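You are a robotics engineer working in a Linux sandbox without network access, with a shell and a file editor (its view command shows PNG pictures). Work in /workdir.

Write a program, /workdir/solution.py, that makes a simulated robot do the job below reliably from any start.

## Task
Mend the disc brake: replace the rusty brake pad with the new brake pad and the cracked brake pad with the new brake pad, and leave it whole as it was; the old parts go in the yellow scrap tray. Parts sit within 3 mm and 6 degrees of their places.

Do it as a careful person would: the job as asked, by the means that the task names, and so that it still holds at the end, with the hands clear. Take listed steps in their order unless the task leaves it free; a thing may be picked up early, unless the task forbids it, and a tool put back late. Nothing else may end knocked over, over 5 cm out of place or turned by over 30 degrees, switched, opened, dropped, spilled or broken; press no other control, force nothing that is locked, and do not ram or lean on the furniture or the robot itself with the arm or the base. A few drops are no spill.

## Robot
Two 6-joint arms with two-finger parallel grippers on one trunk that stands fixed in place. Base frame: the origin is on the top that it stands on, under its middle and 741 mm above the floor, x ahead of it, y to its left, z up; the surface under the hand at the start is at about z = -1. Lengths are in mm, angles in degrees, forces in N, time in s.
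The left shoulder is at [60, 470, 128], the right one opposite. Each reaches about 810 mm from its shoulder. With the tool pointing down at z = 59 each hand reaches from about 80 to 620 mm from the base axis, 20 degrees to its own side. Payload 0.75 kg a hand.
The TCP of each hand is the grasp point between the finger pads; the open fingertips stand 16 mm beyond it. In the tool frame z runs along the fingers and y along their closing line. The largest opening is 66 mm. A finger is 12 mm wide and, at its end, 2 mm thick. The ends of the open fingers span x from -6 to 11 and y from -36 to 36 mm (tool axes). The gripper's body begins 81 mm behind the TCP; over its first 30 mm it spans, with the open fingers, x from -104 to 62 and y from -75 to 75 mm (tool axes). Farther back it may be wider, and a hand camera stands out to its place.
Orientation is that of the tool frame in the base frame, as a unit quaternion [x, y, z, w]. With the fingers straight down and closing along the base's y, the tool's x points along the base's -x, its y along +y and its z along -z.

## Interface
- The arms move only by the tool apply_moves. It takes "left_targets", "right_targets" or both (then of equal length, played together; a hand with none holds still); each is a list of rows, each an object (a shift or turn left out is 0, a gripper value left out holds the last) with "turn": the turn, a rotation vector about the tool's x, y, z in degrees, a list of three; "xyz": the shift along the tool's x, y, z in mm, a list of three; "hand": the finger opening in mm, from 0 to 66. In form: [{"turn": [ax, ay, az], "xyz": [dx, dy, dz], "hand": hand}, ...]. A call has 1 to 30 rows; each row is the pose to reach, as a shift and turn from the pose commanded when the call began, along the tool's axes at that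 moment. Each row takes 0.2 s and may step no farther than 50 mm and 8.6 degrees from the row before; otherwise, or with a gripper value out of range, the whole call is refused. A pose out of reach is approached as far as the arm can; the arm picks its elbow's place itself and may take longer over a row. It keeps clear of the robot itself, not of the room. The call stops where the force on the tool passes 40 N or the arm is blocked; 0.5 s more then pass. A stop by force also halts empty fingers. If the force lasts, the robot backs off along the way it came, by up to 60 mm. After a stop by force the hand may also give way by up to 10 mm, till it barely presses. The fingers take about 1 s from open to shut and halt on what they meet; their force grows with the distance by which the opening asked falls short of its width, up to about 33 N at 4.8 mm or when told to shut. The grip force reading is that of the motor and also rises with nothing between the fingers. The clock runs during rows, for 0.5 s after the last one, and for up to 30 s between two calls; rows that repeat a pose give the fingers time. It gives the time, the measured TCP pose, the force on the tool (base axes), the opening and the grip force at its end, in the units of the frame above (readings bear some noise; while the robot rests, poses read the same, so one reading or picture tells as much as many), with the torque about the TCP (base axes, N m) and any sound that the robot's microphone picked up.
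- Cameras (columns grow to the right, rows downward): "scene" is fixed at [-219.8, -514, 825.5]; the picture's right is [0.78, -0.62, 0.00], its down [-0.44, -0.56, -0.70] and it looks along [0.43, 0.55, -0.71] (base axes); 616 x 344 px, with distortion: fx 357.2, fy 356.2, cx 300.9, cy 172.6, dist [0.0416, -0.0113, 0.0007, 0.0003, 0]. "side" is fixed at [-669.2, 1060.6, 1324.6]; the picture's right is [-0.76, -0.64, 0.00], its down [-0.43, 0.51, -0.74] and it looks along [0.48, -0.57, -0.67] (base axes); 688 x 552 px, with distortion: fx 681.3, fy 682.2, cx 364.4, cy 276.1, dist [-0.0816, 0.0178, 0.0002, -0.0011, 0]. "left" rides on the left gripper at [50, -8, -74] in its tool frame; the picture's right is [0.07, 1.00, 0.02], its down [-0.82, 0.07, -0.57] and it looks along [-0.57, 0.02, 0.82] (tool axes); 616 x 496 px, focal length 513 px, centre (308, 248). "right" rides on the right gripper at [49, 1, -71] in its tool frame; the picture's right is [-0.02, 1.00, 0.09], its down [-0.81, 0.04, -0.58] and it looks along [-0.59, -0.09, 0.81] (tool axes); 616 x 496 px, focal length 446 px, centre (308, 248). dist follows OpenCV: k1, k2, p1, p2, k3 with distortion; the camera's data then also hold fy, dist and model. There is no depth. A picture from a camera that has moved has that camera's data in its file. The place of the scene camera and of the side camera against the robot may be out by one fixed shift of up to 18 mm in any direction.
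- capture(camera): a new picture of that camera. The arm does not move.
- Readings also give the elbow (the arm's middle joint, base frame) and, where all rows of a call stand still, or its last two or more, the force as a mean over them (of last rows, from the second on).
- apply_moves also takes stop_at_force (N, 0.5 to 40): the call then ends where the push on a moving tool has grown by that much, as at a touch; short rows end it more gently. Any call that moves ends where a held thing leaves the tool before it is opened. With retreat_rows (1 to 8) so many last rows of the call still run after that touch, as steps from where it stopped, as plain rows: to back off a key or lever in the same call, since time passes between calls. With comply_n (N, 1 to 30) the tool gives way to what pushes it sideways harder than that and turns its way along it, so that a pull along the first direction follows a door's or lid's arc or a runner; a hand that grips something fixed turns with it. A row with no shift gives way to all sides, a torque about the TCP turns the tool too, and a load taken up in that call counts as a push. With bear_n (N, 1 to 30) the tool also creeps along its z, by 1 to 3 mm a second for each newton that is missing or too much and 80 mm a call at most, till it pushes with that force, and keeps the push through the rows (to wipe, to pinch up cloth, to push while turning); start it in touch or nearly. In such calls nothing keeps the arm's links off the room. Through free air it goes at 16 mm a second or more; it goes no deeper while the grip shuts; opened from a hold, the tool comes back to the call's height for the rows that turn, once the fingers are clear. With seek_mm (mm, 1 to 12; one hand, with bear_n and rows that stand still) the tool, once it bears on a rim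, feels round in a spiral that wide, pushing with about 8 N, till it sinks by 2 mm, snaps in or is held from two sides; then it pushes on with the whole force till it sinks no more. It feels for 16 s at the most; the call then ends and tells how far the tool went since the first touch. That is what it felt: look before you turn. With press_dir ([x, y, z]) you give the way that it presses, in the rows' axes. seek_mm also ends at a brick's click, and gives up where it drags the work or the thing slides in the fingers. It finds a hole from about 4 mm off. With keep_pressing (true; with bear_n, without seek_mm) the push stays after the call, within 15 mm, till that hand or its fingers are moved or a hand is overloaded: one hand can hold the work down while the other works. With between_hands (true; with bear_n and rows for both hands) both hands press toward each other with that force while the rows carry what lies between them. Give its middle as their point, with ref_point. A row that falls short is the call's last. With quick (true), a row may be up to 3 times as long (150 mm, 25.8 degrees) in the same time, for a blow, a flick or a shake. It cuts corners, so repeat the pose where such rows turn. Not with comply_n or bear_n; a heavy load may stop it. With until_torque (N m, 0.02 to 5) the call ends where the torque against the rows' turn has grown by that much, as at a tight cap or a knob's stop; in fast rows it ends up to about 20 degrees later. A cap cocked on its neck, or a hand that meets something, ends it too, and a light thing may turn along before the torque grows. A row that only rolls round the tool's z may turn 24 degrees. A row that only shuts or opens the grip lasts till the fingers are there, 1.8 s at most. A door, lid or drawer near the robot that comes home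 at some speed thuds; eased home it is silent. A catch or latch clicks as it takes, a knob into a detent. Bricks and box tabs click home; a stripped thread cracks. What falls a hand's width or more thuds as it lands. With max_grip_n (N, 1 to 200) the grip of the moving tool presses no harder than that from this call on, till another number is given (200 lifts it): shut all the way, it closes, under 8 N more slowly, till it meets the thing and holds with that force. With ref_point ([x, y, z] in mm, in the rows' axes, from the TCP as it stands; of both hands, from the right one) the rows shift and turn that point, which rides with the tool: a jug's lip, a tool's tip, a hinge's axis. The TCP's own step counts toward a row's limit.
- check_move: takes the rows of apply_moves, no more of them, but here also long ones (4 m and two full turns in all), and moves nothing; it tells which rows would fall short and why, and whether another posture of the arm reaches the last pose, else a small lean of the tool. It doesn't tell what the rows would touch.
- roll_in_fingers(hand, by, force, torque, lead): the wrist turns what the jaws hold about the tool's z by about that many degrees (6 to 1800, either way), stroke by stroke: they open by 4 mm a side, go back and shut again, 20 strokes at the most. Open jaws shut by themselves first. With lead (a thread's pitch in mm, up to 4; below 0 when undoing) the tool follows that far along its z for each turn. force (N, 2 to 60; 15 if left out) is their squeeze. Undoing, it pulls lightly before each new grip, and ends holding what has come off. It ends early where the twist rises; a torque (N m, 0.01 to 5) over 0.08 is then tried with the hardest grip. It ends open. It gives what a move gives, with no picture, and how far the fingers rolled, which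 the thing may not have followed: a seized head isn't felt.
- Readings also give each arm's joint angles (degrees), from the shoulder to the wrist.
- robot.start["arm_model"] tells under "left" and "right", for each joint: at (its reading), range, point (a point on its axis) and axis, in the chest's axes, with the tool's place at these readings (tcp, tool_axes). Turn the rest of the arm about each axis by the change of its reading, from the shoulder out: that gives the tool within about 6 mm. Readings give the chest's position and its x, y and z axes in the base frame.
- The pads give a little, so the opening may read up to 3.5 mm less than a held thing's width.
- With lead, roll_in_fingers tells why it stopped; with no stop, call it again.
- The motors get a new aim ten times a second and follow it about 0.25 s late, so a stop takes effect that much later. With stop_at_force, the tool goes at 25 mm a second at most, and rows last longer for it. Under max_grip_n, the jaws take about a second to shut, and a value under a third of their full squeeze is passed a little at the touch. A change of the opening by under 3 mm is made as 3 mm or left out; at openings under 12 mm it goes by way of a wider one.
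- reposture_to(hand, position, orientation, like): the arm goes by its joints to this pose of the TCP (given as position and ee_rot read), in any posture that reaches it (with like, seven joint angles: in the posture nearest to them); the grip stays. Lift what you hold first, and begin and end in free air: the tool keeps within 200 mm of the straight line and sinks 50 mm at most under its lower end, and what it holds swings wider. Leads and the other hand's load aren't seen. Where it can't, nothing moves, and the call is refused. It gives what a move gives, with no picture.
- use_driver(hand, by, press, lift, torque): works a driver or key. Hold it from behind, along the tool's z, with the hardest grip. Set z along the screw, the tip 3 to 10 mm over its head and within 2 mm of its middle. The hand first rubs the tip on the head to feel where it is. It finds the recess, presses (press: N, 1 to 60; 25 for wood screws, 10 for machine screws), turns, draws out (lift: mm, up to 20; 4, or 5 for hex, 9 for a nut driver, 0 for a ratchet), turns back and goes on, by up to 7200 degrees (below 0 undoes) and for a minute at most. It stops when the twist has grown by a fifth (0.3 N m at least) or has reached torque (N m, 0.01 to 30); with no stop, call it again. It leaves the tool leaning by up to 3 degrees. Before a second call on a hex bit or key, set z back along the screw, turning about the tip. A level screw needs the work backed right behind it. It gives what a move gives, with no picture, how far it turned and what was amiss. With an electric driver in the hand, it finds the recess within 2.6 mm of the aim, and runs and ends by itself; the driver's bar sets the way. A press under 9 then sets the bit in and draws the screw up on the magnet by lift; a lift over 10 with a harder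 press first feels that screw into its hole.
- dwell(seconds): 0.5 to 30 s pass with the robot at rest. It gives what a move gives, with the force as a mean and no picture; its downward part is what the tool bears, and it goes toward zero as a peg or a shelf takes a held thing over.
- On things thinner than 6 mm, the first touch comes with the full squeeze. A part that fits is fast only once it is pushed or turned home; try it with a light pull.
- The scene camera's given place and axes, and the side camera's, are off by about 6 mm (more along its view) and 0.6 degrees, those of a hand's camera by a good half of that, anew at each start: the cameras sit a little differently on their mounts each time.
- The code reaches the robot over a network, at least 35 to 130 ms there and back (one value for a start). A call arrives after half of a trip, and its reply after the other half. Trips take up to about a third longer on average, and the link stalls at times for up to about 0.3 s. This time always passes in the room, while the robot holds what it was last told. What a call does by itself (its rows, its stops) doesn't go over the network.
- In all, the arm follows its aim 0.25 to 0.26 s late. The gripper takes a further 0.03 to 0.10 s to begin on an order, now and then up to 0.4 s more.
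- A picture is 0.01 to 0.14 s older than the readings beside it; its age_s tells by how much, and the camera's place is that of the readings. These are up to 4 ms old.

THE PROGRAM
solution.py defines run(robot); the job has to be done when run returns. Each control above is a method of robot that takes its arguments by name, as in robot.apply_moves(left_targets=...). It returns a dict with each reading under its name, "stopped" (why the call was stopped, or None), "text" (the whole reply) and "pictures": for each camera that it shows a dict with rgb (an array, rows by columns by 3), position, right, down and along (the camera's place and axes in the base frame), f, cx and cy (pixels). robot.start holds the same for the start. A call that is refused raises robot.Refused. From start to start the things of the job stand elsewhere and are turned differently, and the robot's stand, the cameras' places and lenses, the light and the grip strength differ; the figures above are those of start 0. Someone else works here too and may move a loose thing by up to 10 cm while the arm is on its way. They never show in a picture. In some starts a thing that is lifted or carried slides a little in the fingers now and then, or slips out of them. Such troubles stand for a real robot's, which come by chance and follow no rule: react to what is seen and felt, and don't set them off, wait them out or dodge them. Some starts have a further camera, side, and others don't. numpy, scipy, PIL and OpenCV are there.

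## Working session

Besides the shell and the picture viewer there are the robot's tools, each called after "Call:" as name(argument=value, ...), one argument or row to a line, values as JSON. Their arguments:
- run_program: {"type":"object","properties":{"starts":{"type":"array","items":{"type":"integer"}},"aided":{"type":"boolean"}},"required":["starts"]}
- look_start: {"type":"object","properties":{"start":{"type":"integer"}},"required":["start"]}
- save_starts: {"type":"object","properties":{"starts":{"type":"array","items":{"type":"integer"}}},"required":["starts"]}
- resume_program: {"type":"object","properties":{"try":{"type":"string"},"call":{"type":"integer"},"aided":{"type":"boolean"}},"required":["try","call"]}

Start 0 reads:
time_s: 0.0
left_position: [299.9, 470.5, 323.3]
left_ee_rot: [-0.002, 1.0, 0.001, -0.01]
left_force: [0.0, -0.5, -0.2]
left_wrist_torque: [0.01, 0.0, 0.0]
left_grip_width: 65.9
left_grip_force: 0.1
left_joint angles: [-0.1, -19.1, 0.0, 91.2, -0.1, 109.0, 0.1]
left_elbow: [18.1, 470.0, 431.0]
right_position: [277.9, -219.7, 315.9]
right_ee_rot: [-0.003, 1.0, -0.008, -0.007]
right_force: [0.1, -0.1, 0.2]
right_wrist_torque: [0.0, 0.0, 0.0]
right_grip_width: 65.9
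right_grip_force: 0.1
right_joint angles: [49.0, -2.1, 0.0, 75.6, 0.0, 107.8, 48.6]
right_elbow: [92.0, -434.1, 430.0]
chest position: [0.1, 0.1, 128.0]
chest axes: [[1.0, 0.0, 0.0], [0.0, 1.0, 0.0], [0.0, 0.0, 1.0]]
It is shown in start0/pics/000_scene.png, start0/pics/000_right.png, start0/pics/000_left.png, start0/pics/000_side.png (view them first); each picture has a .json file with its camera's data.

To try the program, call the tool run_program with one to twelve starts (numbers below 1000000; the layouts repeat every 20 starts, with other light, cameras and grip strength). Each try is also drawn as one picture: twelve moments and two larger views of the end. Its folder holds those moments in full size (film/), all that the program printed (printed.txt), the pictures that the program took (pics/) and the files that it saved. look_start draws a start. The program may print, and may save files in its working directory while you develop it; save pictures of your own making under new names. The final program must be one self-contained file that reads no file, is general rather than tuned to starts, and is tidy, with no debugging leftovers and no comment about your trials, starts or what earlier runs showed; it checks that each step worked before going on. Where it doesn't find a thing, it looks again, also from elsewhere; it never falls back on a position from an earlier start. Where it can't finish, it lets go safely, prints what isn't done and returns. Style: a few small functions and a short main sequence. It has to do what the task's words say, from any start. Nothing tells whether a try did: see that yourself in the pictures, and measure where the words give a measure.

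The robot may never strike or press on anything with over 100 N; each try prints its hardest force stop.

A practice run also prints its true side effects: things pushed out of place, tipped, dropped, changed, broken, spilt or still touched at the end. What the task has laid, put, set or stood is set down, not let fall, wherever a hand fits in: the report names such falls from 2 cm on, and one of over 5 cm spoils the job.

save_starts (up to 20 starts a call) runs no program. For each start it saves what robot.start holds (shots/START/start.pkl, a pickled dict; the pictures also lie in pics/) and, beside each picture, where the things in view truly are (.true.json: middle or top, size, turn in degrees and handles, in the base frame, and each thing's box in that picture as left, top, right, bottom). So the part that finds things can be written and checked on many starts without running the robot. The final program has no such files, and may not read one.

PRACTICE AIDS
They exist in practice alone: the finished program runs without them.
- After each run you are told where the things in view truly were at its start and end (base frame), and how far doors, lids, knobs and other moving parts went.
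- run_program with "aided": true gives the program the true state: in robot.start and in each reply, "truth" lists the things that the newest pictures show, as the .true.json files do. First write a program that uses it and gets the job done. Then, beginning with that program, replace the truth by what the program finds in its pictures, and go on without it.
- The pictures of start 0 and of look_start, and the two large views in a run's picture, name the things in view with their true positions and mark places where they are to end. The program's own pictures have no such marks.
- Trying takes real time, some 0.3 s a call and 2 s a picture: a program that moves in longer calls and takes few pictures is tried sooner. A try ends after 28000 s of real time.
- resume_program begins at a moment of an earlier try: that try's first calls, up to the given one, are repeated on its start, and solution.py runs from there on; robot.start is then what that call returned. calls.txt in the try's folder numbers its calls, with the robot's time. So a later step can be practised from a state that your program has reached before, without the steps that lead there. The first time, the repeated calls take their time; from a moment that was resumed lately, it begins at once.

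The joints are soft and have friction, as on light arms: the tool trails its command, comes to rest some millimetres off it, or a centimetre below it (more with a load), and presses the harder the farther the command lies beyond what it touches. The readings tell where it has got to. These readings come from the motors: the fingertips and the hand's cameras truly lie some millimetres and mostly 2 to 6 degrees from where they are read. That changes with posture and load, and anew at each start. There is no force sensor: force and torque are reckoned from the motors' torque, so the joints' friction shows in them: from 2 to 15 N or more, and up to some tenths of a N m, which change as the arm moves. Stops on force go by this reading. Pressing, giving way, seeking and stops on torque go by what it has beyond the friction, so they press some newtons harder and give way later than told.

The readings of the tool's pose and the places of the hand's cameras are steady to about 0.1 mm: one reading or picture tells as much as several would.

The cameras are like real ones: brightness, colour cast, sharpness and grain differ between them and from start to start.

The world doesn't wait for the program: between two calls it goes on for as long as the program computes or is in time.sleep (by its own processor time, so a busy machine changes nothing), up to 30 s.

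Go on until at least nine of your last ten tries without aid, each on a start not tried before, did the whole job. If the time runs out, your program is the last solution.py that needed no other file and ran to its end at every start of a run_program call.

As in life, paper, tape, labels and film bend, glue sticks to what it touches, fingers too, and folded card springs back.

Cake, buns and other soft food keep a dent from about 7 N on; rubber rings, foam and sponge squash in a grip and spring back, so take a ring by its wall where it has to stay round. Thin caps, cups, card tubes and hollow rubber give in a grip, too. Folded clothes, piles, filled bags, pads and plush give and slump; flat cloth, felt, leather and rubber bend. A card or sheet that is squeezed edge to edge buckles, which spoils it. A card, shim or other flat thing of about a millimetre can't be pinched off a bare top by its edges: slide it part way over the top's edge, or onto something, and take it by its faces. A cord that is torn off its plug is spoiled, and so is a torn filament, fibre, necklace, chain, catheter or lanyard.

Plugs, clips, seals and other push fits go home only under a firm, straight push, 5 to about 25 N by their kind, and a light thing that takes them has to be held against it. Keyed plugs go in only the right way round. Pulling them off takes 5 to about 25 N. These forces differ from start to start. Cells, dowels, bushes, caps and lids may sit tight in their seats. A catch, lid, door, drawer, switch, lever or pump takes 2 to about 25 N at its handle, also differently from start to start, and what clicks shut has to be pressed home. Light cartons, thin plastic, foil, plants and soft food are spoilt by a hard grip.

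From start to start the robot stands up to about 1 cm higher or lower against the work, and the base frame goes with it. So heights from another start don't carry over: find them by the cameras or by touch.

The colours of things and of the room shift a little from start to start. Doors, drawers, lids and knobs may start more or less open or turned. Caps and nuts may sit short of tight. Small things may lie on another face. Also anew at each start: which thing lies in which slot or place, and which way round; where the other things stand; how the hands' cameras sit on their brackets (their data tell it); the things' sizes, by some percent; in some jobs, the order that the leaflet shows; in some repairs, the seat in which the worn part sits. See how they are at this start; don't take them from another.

```bash
cd /workdir; ls -laR . | head -60; cat start0/pics/*.json; nproc; python3 -V
```

```text
.:
total 16
drwxr-xr-x  4 agent agent 4096 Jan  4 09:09 .
drwxr-xr-x 22 root  root  4096 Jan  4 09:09 ..
drwxr-xr-x  2 agent agent 4096 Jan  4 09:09 pics
drwxr-xr-x  3 agent agent 4096 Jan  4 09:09 start0

./pics:
total 8
drwxr-xr-x 2 agent agent 4096 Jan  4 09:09 .
drwxr-xr-x 4 agent agent 4096 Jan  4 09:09 ..

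./start0:
total 12
drwxr-xr-x 3 agent agent 4096 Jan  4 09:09 .
drwxr-xr-x 4 agent agent 4096 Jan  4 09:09 ..
drwxr-xr-x 2 agent agent 4096 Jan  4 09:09 pics

./start0/pics:
total 1584
drwxr-xr-x 2 agent agent   4096 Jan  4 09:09 .
drwxr-xr-x 3 agent agent   4096 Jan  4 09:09 ..
-rw-r--r-- 1 agent agent    196 Jan  1  1970 000_left.json
-rw-r--r-- 1 agent agent 413508 Jan  1  1970 000_left.png
-rw-r--r-- 1 agent agent    196 Jan  1  1970 000_right.json
-rw-r--r-- 1 agent agent 369279 Jan  1  1970 000_right.png
-rw-r--r-- 1 agent agent    274 Jan  1  1970 000_scene.json
-rw-r--r-- 1 agent agent 295556 Jan  1  1970 000_scene.png
-rw-r--r-- 1 agent agent    278 Jan  1  1970 000_side.json
-rw-r--r-- 1 agent agent 508233 Jan  1  1970 000_side.png
{"position": [250.7, 464.3, 399.2], "right": [-0.0723, 0.9972, -0.0194], "down": [0.8286, 0.0709, 0.5553], "along": [0.5552, 0.0241, -0.8314], "f": 513.2, "cx": 308.0, "cy": 248.0, "age_s": 0.084}{"position": [230.4, -217.9, 388.7], "right": [0.0165, 0.9941, -0.1072], "down": [0.8173, 0.0483, 0.5743], "along": [0.5761, -0.097, -0.8116], "f": 446.1, "cx": 308.0, "cy": 248.0, "age_s": 0.082}{"position": [-219.8, -514.0, 825.5], "right": [0.7845, -0.6201, 0.0], "down": [-0.4421, -0.5594, -0.7011], "along": [0.4348, 0.5501, -0.713], "f": 357.2, "cx": 300.9, "cy": 172.6, "fy": 356.2, "dist": [0.0416, -0.0113, 0.0007, 0.0003, 0], "model": "radial", "age_s": 0.089}{"position": [-669.2, 1060.6, 1324.6], "right": [-0.7648, -0.6442, 0.0], "down": [-0.4315, 0.5123, -0.7426], "along": [0.4784, -0.5679, -0.6698], "f": 681.3, "cx": 364.4, "cy": 276.1, "fy": 682.2, "dist": [-0.0816, 0.0178, 0.0002, -0.0011, 0], "model": "radial", "age_s": 0.078}2
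Python 3.13.15
```

View /workdir/start0/pics/000_scene.png

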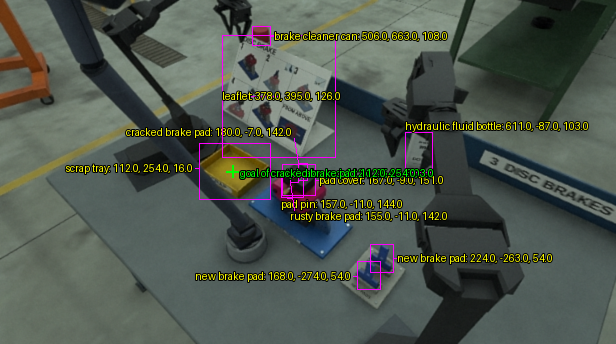

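View /workdir/start0/pics/000_right.png

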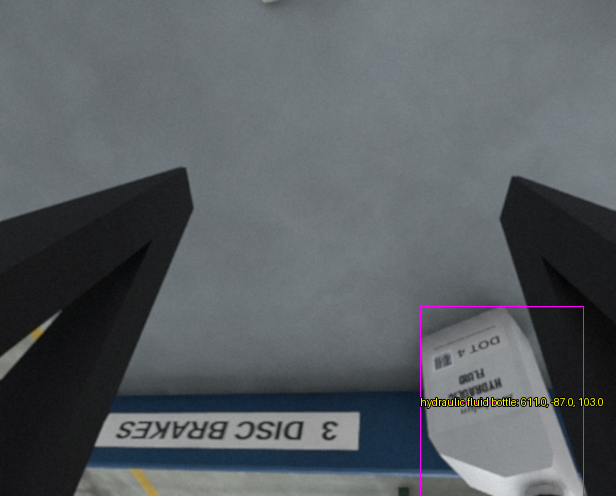

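View /workdir/start0/pics/000_left.png

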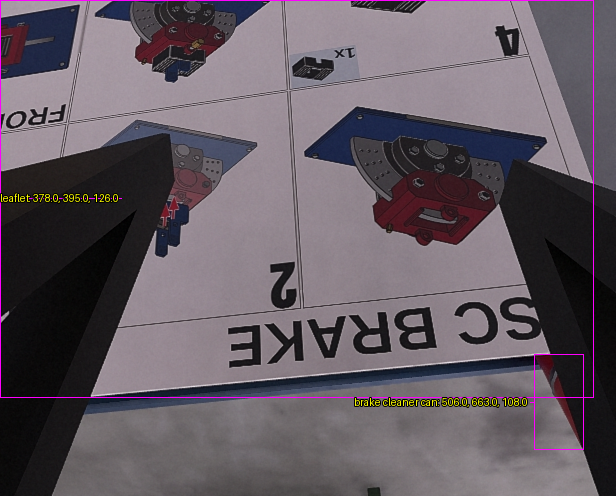

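View /workdir/start0/pics/000_side.png

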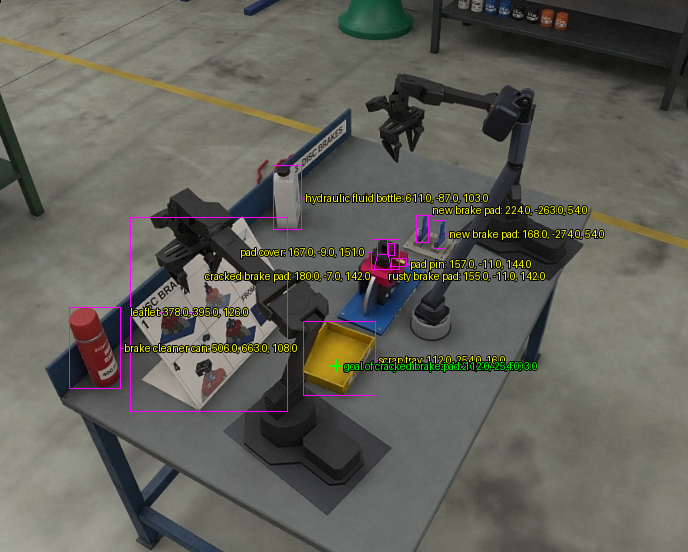

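Call:
save_starts(
  starts=[0,1,2,3,4,5,6,7,8,9,10,11,12,13,14,15,16,17,18,19],
)

```text
shots/0: start.pkl, pics/000_scene.true.json, pics/000_right.true.json, pics/000_left.true.json, pics/000_side.true.json
shots/1: start.pkl, pics/000_scene.true.json, pics/000_right.true.json, pics/000_left.true.json, pics/000_side.true.json
shots/2: start.pkl, pics/000_scene.true.json, pics/000_right.true.json, pics/000_left.true.json, pics/000_side.true.json
shots/3: start.pkl, pics/000_scene.true.json, pics/000_right.true.json, pics/000_left.true.json, pics/000_side.true.json
shots/4: start.pkl, pics/000_scene.true.json, pics/000_right.true.json, pics/000_left.true.json, pics/000_side.true.json
shots/5: start.pkl, pics/000_scene.true.json, pics/000_right.true.json, pics/000_left.true.json, pics/000_side.true.json
shots/6: start.pkl, pics/000_scene.true.json, pics/000_right.true.json, pics/000_left.true.json, pics/000_side.true.json
shots/7: start.pkl, pics/000_scene.true.json, pics/000_right.true.json, pics/000_left.true.json, pics/000_side.true.json
shots/8: start.pkl, pics/000_scene.true.json, pics/000_right.true.json, pics/000_left.true.json, pics/000_side.true.json
shots/9: start.pkl, pics/000_scene.true.json, pics/000_right.true.json, pics/000_left.true.json, pics/000_side.true.json
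shots/10: start.pkl, pics/000_scene.true.json, pics/000_right.true.json, pics/000_left.true.json, pics/000_side.true.json
shots/11: start.pkl, pics/000_scene.true.json, pics/000_right.true.json, pics/000_left.true.json, pics/000_side.true.json
shots/12: start.pkl, pics/000_scene.true.json, pics/000_right.true.json, pics/000_left.true.json, pics/000_side.true.json
shots/13: start.pkl, pics/000_scene.true.json, pics/000_right.true.json, pics/000_left.true.json, pics/000_side.true.json
shots/14: start.pkl, pics/000_scene.true.json, pics/000_right.true.json, pics/000_left.true.json, pics/000_side.true.json
shots/15: start.pkl, pics/000_scene.true.json, pics/000_right.true.json, pics/000_left.true.json, pics/000_side.true.json
shots/16: start.pkl, pics/000_scene.true.json, pics/000_right.true.json, pics/000_left.true.json, pics/000_side.true.json
shots/17: start.pkl, pics/000_scene.true.json, pics/000_right.true.json, pics/000_left.true.json, pics/000_side.true.json
shots/18: start.pkl, pics/000_scene.true.json, pics/000_right.true.json, pics/000_left.true.json, pics/000_side.true.json
shots/19: start.pkl, pics/000_scene.true.json, pics/000_right.true.json, pics/000_left.true.json, pics/000_side.true.json
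```

```bash
cd /workdir; ls shots/0 shots/0/pics; cat shots/0/pics/000_scene.true.json; echo; python3 -c "
import pickle
d=pickle.load(open('shots/0/start.pkl','rb'))
for k,v in d.items():
    if k=='pictures':
        for c,p in v.items(): print(c,{a:(b if a!='rgb' else b.shape) for a,b in p.items()})
    else: print(k,repr(v))
"; pip list 2>/dev/null; which gcc g++ cc; free -g
```

```text
shots/0:
pics
start.pkl

shots/0/pics:
000_left.json
000_left.png
000_left.true.json
000_right.json
000_right.png
000_right.true.json
000_scene.json
000_scene.png
000_scene.true.json
000_side.json
000_side.png
000_side.true.json
{"time_s": 0.0, "things": [{"name": "new brake pad", "centre": [168.0, -274.0, 54.0], "size": [54.0, 14.0, 95.0], "yaw": -79.0, "tilt": 0, "foot_top_z": [7.0, 101.0], "box": [357, 261, 380, 289]}, {"name": "new brake pad", "centre": [224.0, -263.0, 54.0], "size": [54.0, 14.0, 95.0], "yaw": -79.0, "tilt": 0, "foot_top_z": [7.0, 101.0], "box": [370, 244, 393, 272]}, {"name": "pad pin", "centre": [157.0, -11.0, 144.0], "size": [14.0, 16.0, 98.0], "yaw": -79.0, "tilt": 90, "foot_top_z": [136.0, 152.0], "box": [281, 177, 303, 197]}, {"name": "pad cover", "centre": [167.0, -9.0, 151.0], "size": [71.0, 47.0, 33.0], "yaw": -79.0, "tilt": 0, "foot_top_z": [135.0, 167.0], "box": [282, 164, 315, 195]}, {"name": "rusty brake pad", "centre": [155.0, -11.0, 142.0], "size": [54.0, 14.0, 95.0], "yaw": -79.0, "tilt": 0, "foot_top_z": [94.0, 189.0], "box": [290, 171, 298, 182]}, {"name": "cracked brake pad", "centre": [180.0, -7.0, 142.0], "size": [54.0, 14.0, 95.0], "yaw": 101.0, "tilt": 0, "foot_top_z": [94.0, 189.0], "box": [298, 163, 307, 180]}, {"name": "yellow scrap tray", "top": [112.0, 254.0, 3.0], "size": [165.0, 128.0], "yaw": -76.0}, {"name": "leaflet", "centre": [378.0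, 395.0, 126.0], "size": [402.0, 184.0, 254.0], "yaw": -80.0, "tilt": 0, "foot_top_z": [-1.0, 253.0], "box": [222, 35, 335, 157]}, {"name": "brake cleaner can", "centre": [506.0, 663.0, 108.0], "size": [66.0, 66.0, 218.0], "yaw": -51.0, "tilt": 0, "foot_top_z": [-1.0, 217.0], "box": [252, 26, 270, 45]}, {"name": "hydraulic fluid bottle", "centre": [611.0, -87.0, 103.0], "size": [102.0, 59.0, 207.0], "yaw": -53.0, "tilt": 0, "foot_top_z": [-1.0, 206.0], "box": [405, 132, 432, 172]}, {"name": "scrap tray", "centre": [112.0, 254.0, 16.0], "size": [177.0, 139.0, 34.0], "yaw": -76.0, "tilt": 0, "foot_top_z": [-1.0, 33.0], "box": [199, 143, 270, 199]}]}
stopped None
text 'time_s: 0.0\nleft_position: [299.9, 470.5, 323.3]\nleft_ee_rot: [-0.002, 1.0, 0.001, -0.01]\nleft_force: [0.0, -0.5, -0.2]\nleft_wrist_torque: [0.01, 0.0, 0.0]\nleft_grip_width: 65.9\nleft_grip_force: 0.1\nleft_joint angles: [-0.1, -19.1, 0.0, 91.2, -0.1, 109.0, 0.1]\nleft_elbow: [18.1, 470.0, 431.0]\nright_position: [277.9, -219.7, 315.9]\nright_ee_rot: [-0.003, 1.0, -0.008, -0.007]\nright_force: [0.1, -0.1, 0.2]\nright_wrist_torque: [0.0, 0.0, 0.0]\nright_grip_width: 65.9\nright_grip_force: 0.1\nright_joint angles: [49.0, -2.1, 0.0, 75.6, 0.0, 107.8, 48.6]\nright_elbow: [92.0, -434.1, 430.0]\nchest position: [0.1, 0.1, 128.0]\nchest axes: [[1.0, 0.0, 0.0], [0.0, 1.0, 0.0], [0.0, 0.0, 1.0]]'
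time_s 0.0
left_position [299.9, 470.5, 323.3]
left_ee_rot [-0.002, 1.0, 0.001, -0.01]
left_force [0.0, -0.5, -0.2]
left_wrist_torque [0.01, 0.0, 0.0]
left_grip_width 65.9
left_grip_force 0.1
left_joint angles [-0.1, -19.1, 0.0, 91.2, -0.1, 109.0, 0.1]
left_elbow [18.1, 470.0, 431.0]
right_position [277.9, -219.7, 315.9]
right_ee_rot [-0.003, 1.0, -0.008, -0.007]
right_force [0.1, -0.1, 0.2]
right_wrist_torque [0.0, 0.0, 0.0]
right_grip_width 65.9
right_grip_force 0.1
right_joint angles [49.0, -2.1, 0.0, 75.6, 0.0, 107.8, 48.6]
right_elbow [92.0, -434.1, 430.0]
chest position [0.1, 0.1, 128.0]
chest axes [[1.0, 0.0, 0.0], [0.0, 1.0, 0.0], [0.0, 0.0, 1.0]]
scene {'position': array([-219.8, -514. ,  825.5]), 'right': array([ 0.7845, -0.6201,  0.    ]), 'down': array([-0.4421, -0.5594, -0.7011]), 'along': array([ 0.4348,  0.5501, -0.713 ]), 'f': 357.2, 'cx': 300.9, 'cy': 172.6, 'fy': 356.2, 'dist': array([ 0.0416, -0.0113,  0.0007,  0.0003,  0.    ]), 'model': 'radial', 'age_s': 0.089, 'rgb': (344, 616, 3)}
right {'position': array([ 230.4, -217.9,  388.7]), 'right': array([ 0.0165,  0.9941, -0.1072]), 'down': array([0.8173, 0.0483, 0.5743]), 'along': array([ 0.5761, -0.097 , -0.8116]), 'f': 446.1, 'cx': 308.0, 'cy': 248.0, 'age_s': 0.082, 'rgb': (496, 616, 3)}
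left {'position': array([250.7, 464.3, 399.2]), 'right': array([-0.0723,  0.9972, -0.0194]), 'down': array([0.8286, 0.0709, 0.5553]), 'along': array([ 0.5552,  0.0241, -0.8314]), 'f': 513.2, 'cx': 308.0, 'cy': 248.0, 'age_s': 0.084, 'rgb': (496, 616, 3)}
side {'position': array([-669.2, 1060.6, 1324.6]), 'right': array([-0.7648, -0.6442,  0.    ]), 'down': array([-0.4315,  0.5123, -0.7426]), 'along': array([ 0.4784, -0.5679, -0.6698]), 'f': 681.3, 'cx': 364.4, 'cy': 276.1, 'fy': 682.2, 'dist': array([-0.0816,  0.0178,  0.0002, -0.0011,  0.    ]), 'model': 'radial', 'age_s': 0.078, 'rgb': (552, 688, 3)}
arm_model {'left': {'at': [-0.07, -19.08, 0.0, 91.2, -0.11, 109.0, 0.07], 'range': [[-175.0, 175.0], [-104.0, 70.0], [0.0, 0.0], [2.0, 178.0], [-175.0, 175.0], [-105.0, 126.0], [-175.0, 175.0]], 'point': [[60.0, 470.0, -48.0], [60.0, 470.0, 0.0], [60.0, 470.0, 0.0], [18.2, 469.9, 303.0], [208.6, 470.2, 364.4], [303.7, 470.3, 395.1], [301.7, 470.5, 290.4]], 'axis': [[0.0, 0.0, -1.0], [-0.0012, 1.0, 0.0], [0.0, 0.0, 0.0], [-0.0012, 1.0, 0.0], [-0.9517, -0.0012, -0.307], [-0.0018, 1.0, 0.0019], [0.0196, -0.0019, 0.9998]], 'slides': [False, False, False, False, False, False, False], 'tcp': [299.9, 470.7, 195.4], 'tool_axes': [[-0.9998, -0.0039, 0.0188], [-0.0038, 1.0, 0.0019], [-0.0188, 0.0019, -0.9998]]}, 'right': {'at': [48.96, -2.13, 0.0, 75.56, 0.05, 107.75, 48.65], 'range': [[-175.0, 175.0], [-104.0, 70.0], [0.0, 0.0], [2.0, 178.0], [-175.0, 175.0], [-105.0, 126.0], [-175.0, 175.0]], 'point': [[60.0, -470.0, -48.0], [60.0, -470.0, 0.0], [60.0, -470.0, 0.0], [91.8, -433.5, 302.0], [217.6, -288.9, 359.1], [280.6, -216.7, 387.6], [279.1, -218.2, 282.9]], 'axis': [[0.0, 0.0, 1.0], [-0.7542, 0.6566, 0.0], [0.0, 0.0, 0.0], [-0.7542, 0.6566, 0.0], [0.6294, 0.7229, 0.2851], [-0.7544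, 0.6565, 0.0008], [-0.0142, -0.0151, -0.9998]], 'slides': [False, False, False, False, False, False, False], 'tcp': [277.8, -219.7, 187.9], 'tool_axes': [[-0.9999, -0.0047, 0.0135], [-0.0049, 0.9999, -0.0151], [-0.0134, -0.0151, -0.9998]]}}
               total        used        free      shared  buff/cache   available
Mem:               3           0           3           0           0           3
Swap:              0           0           0which: no gcc in (/usr/local/sbin:/usr/local/bin:/usr/sbin:/usr/bin:/sbin:/bin)
which: no g++ in (/usr/local/sbin:/usr/local/bin:/usr/sbin:/usr/bin:/sbin:/bin)
which: no cc in (/usr/local/sbin:/usr/local/bin:/usr/sbin:/usr/bin:/sbin:/bin)
```

```bash
cd /workdir; python3 -c "
import pickle,numpy as np
from PIL import Image
ims=[]
for s in range(20):
    d=pickle.load(open(f'shots/{s}/start.pkl','rb'))
    print(s,{c:(p['rgb'].shape,round(p['f'])) for c,p in d['pictures'].items()},d['pictures']['scene']['position'],d['pictures']['scene']['along'])
    ims.append(d['pictures']['scene']['rgb'])
for k in range(2):
    W=Image.new('RGB',(616*3,400*4))
    for i in range(10):
        W.paste(Image.fromarray(ims[k*10+i]),((i%3)*616,(i//3)*400))
    W.save(f'pics/m{k}.png')
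"
```

```text
0 {'scene': ((344, 616, 3), 357), 'right': ((496, 616, 3), 446), 'left': ((496, 616, 3), 513), 'side': ((552, 688, 3), 681)} [-219.8 -514.   825.5] [ 0.4348  0.5501 -0.713 ]
1 {'scene': ((344, 616, 3), 463), 'right': ((496, 616, 3), 454), 'left': ((496, 616, 3), 478), 'side': ((552, 688, 3), 537)} [-438.9  535.  1182.2] [ 0.4807 -0.405  -0.7778]
2 {'scene': ((344, 616, 3), 458), 'right': ((496, 616, 3), 498), 'left': ((496, 616, 3), 429), 'side': ((552, 688, 3), 623)} [-132.8  711.8 1270.3] [ 0.2768 -0.5305 -0.8012]
3 {'scene': ((344, 616, 3), 472), 'right': ((496, 616, 3), 495), 'left': ((496, 616, 3), 413), 'side': ((552, 688, 3), 520)} [-437.9  649.2 1096. ] [ 0.5362 -0.4206 -0.7318]
4 {'scene': ((344, 616, 3), 472), 'right': ((496, 616, 3), 514), 'left': ((496, 616, 3), 445), 'side': ((552, 688, 3), 585)} [-358.6 -573.2 1065.9] [ 0.4769  0.4571 -0.7508]
5 {'scene': ((344, 616, 3), 477), 'right': ((496, 616, 3), 480), 'left': ((496, 616, 3), 440), 'side': ((552, 688, 3), 542)} [-384.3  719.8 1096.3] [ 0.4832 -0.5597 -0.6733]
6 {'scene': ((344, 616, 3), 448), 'right': ((496, 616, 3), 490), 'left': ((496, 616, 3), 465), 'side': ((552, 688, 3), 675)} [-212.3  556.1  807.2] [ 0.4973 -0.5014 -0.708 ]
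7 {'scene': ((344, 616, 3), 472), 'right': ((496, 616, 3), 445), 'left': ((496, 616, 3), 426), 'side': ((552, 688, 3), 464)} [-188.5  421.9  964.3] [ 0.3882 -0.4149 -0.8229]
8 {'scene': ((344, 616, 3), 477), 'right': ((496, 616, 3), 512), 'left': ((496, 616, 3), 495), 'side': ((552, 688, 3), 688)} [-126.9  589.6  909.4] [ 0.4231 -0.4533 -0.7845]
9 {'scene': ((344, 616, 3), 482), 'right': ((496, 616, 3), 434), 'left': ((496, 616, 3), 442), 'side': ((552, 688, 3), 675)} [-450.3  769.8  965.3] [ 0.5634 -0.5453 -0.6207]
10 {'scene': ((344, 616, 3), 472), 'right': ((496, 616, 3), 473), 'left': ((496, 616, 3), 425), 'side': ((552, 688, 3), 681)} [-155.6  538.1  958.8] [ 0.3878 -0.4658 -0.7954]
11 {'scene': ((344, 616, 3), 463), 'right': ((496, 616, 3), 458), 'left': ((496, 616, 3), 460), 'side': ((552, 688, 3), 681)} [-517.7 -386.1 1029.7] [ 0.6773  0.2775 -0.6813]
12 {'scene': ((344, 616, 3), 321), 'right': ((496, 616, 3), 428), 'left': ((496, 616, 3), 450), 'side': ((552, 688, 3), 681)} [ -88.1 -441.5  874.3] [ 0.3368  0.4958 -0.8005]
13 {'scene': ((344, 616, 3), 442), 'right': ((496, 616, 3), 466), 'left': ((496, 616, 3), 466), 'side': ((552, 688, 3), 695)} [ 464.9 -652.9  692.2] [-0.2595  0.7453 -0.6141]
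14 {'scene': ((344, 616, 3), 472), 'right': ((496, 616, 3), 455), 'left': ((496, 616, 3), 456), 'side': ((552, 688, 3), 553)} [-452.1  551.8 1173.5] [ 0.4795 -0.4064 -0.7777]
15 {'scene': ((344, 616, 3), 463), 'right': ((496, 616, 3), 480), 'left': ((496, 616, 3), 494), 'side': ((552, 688, 3), 620)} [-219.7 -568.9  652.3] [ 0.568   0.6225 -0.5384]
16 {'scene': ((344, 616, 3), 477), 'right': ((496, 616, 3), 470), 'left': ((496, 616, 3), 510), 'side': ((552, 688, 3), 675)} [-443.4 -276.4  686.5] [ 0.785   0.2939 -0.5454]
17 {'scene': ((344, 616, 3), 477), 'right': ((496, 616, 3), 483), 'left': ((496, 616, 3), 412), 'side': ((552, 688, 3), 535)} [ 871.7 -432.1 1244.1] [-0.4127  0.3749 -0.8301]
18 {'scene': ((344, 616, 3), 428), 'right': ((496, 616, 3), 440), 'left': ((496, 616, 3), 451), 'side': ((552, 688, 3), 695)} [-376.   357.8  842.4] [ 0.6523 -0.3762 -0.658 ]
19 {'scene': ((344, 616, 3), 461), 'right': ((496, 616, 3), 443), 'left': ((496, 616, 3), 481), 'side': ((552, 688, 3), 572)} [-189.8 -410.6  806.2] [ 0.5435  0.4497 -0.7088]
```

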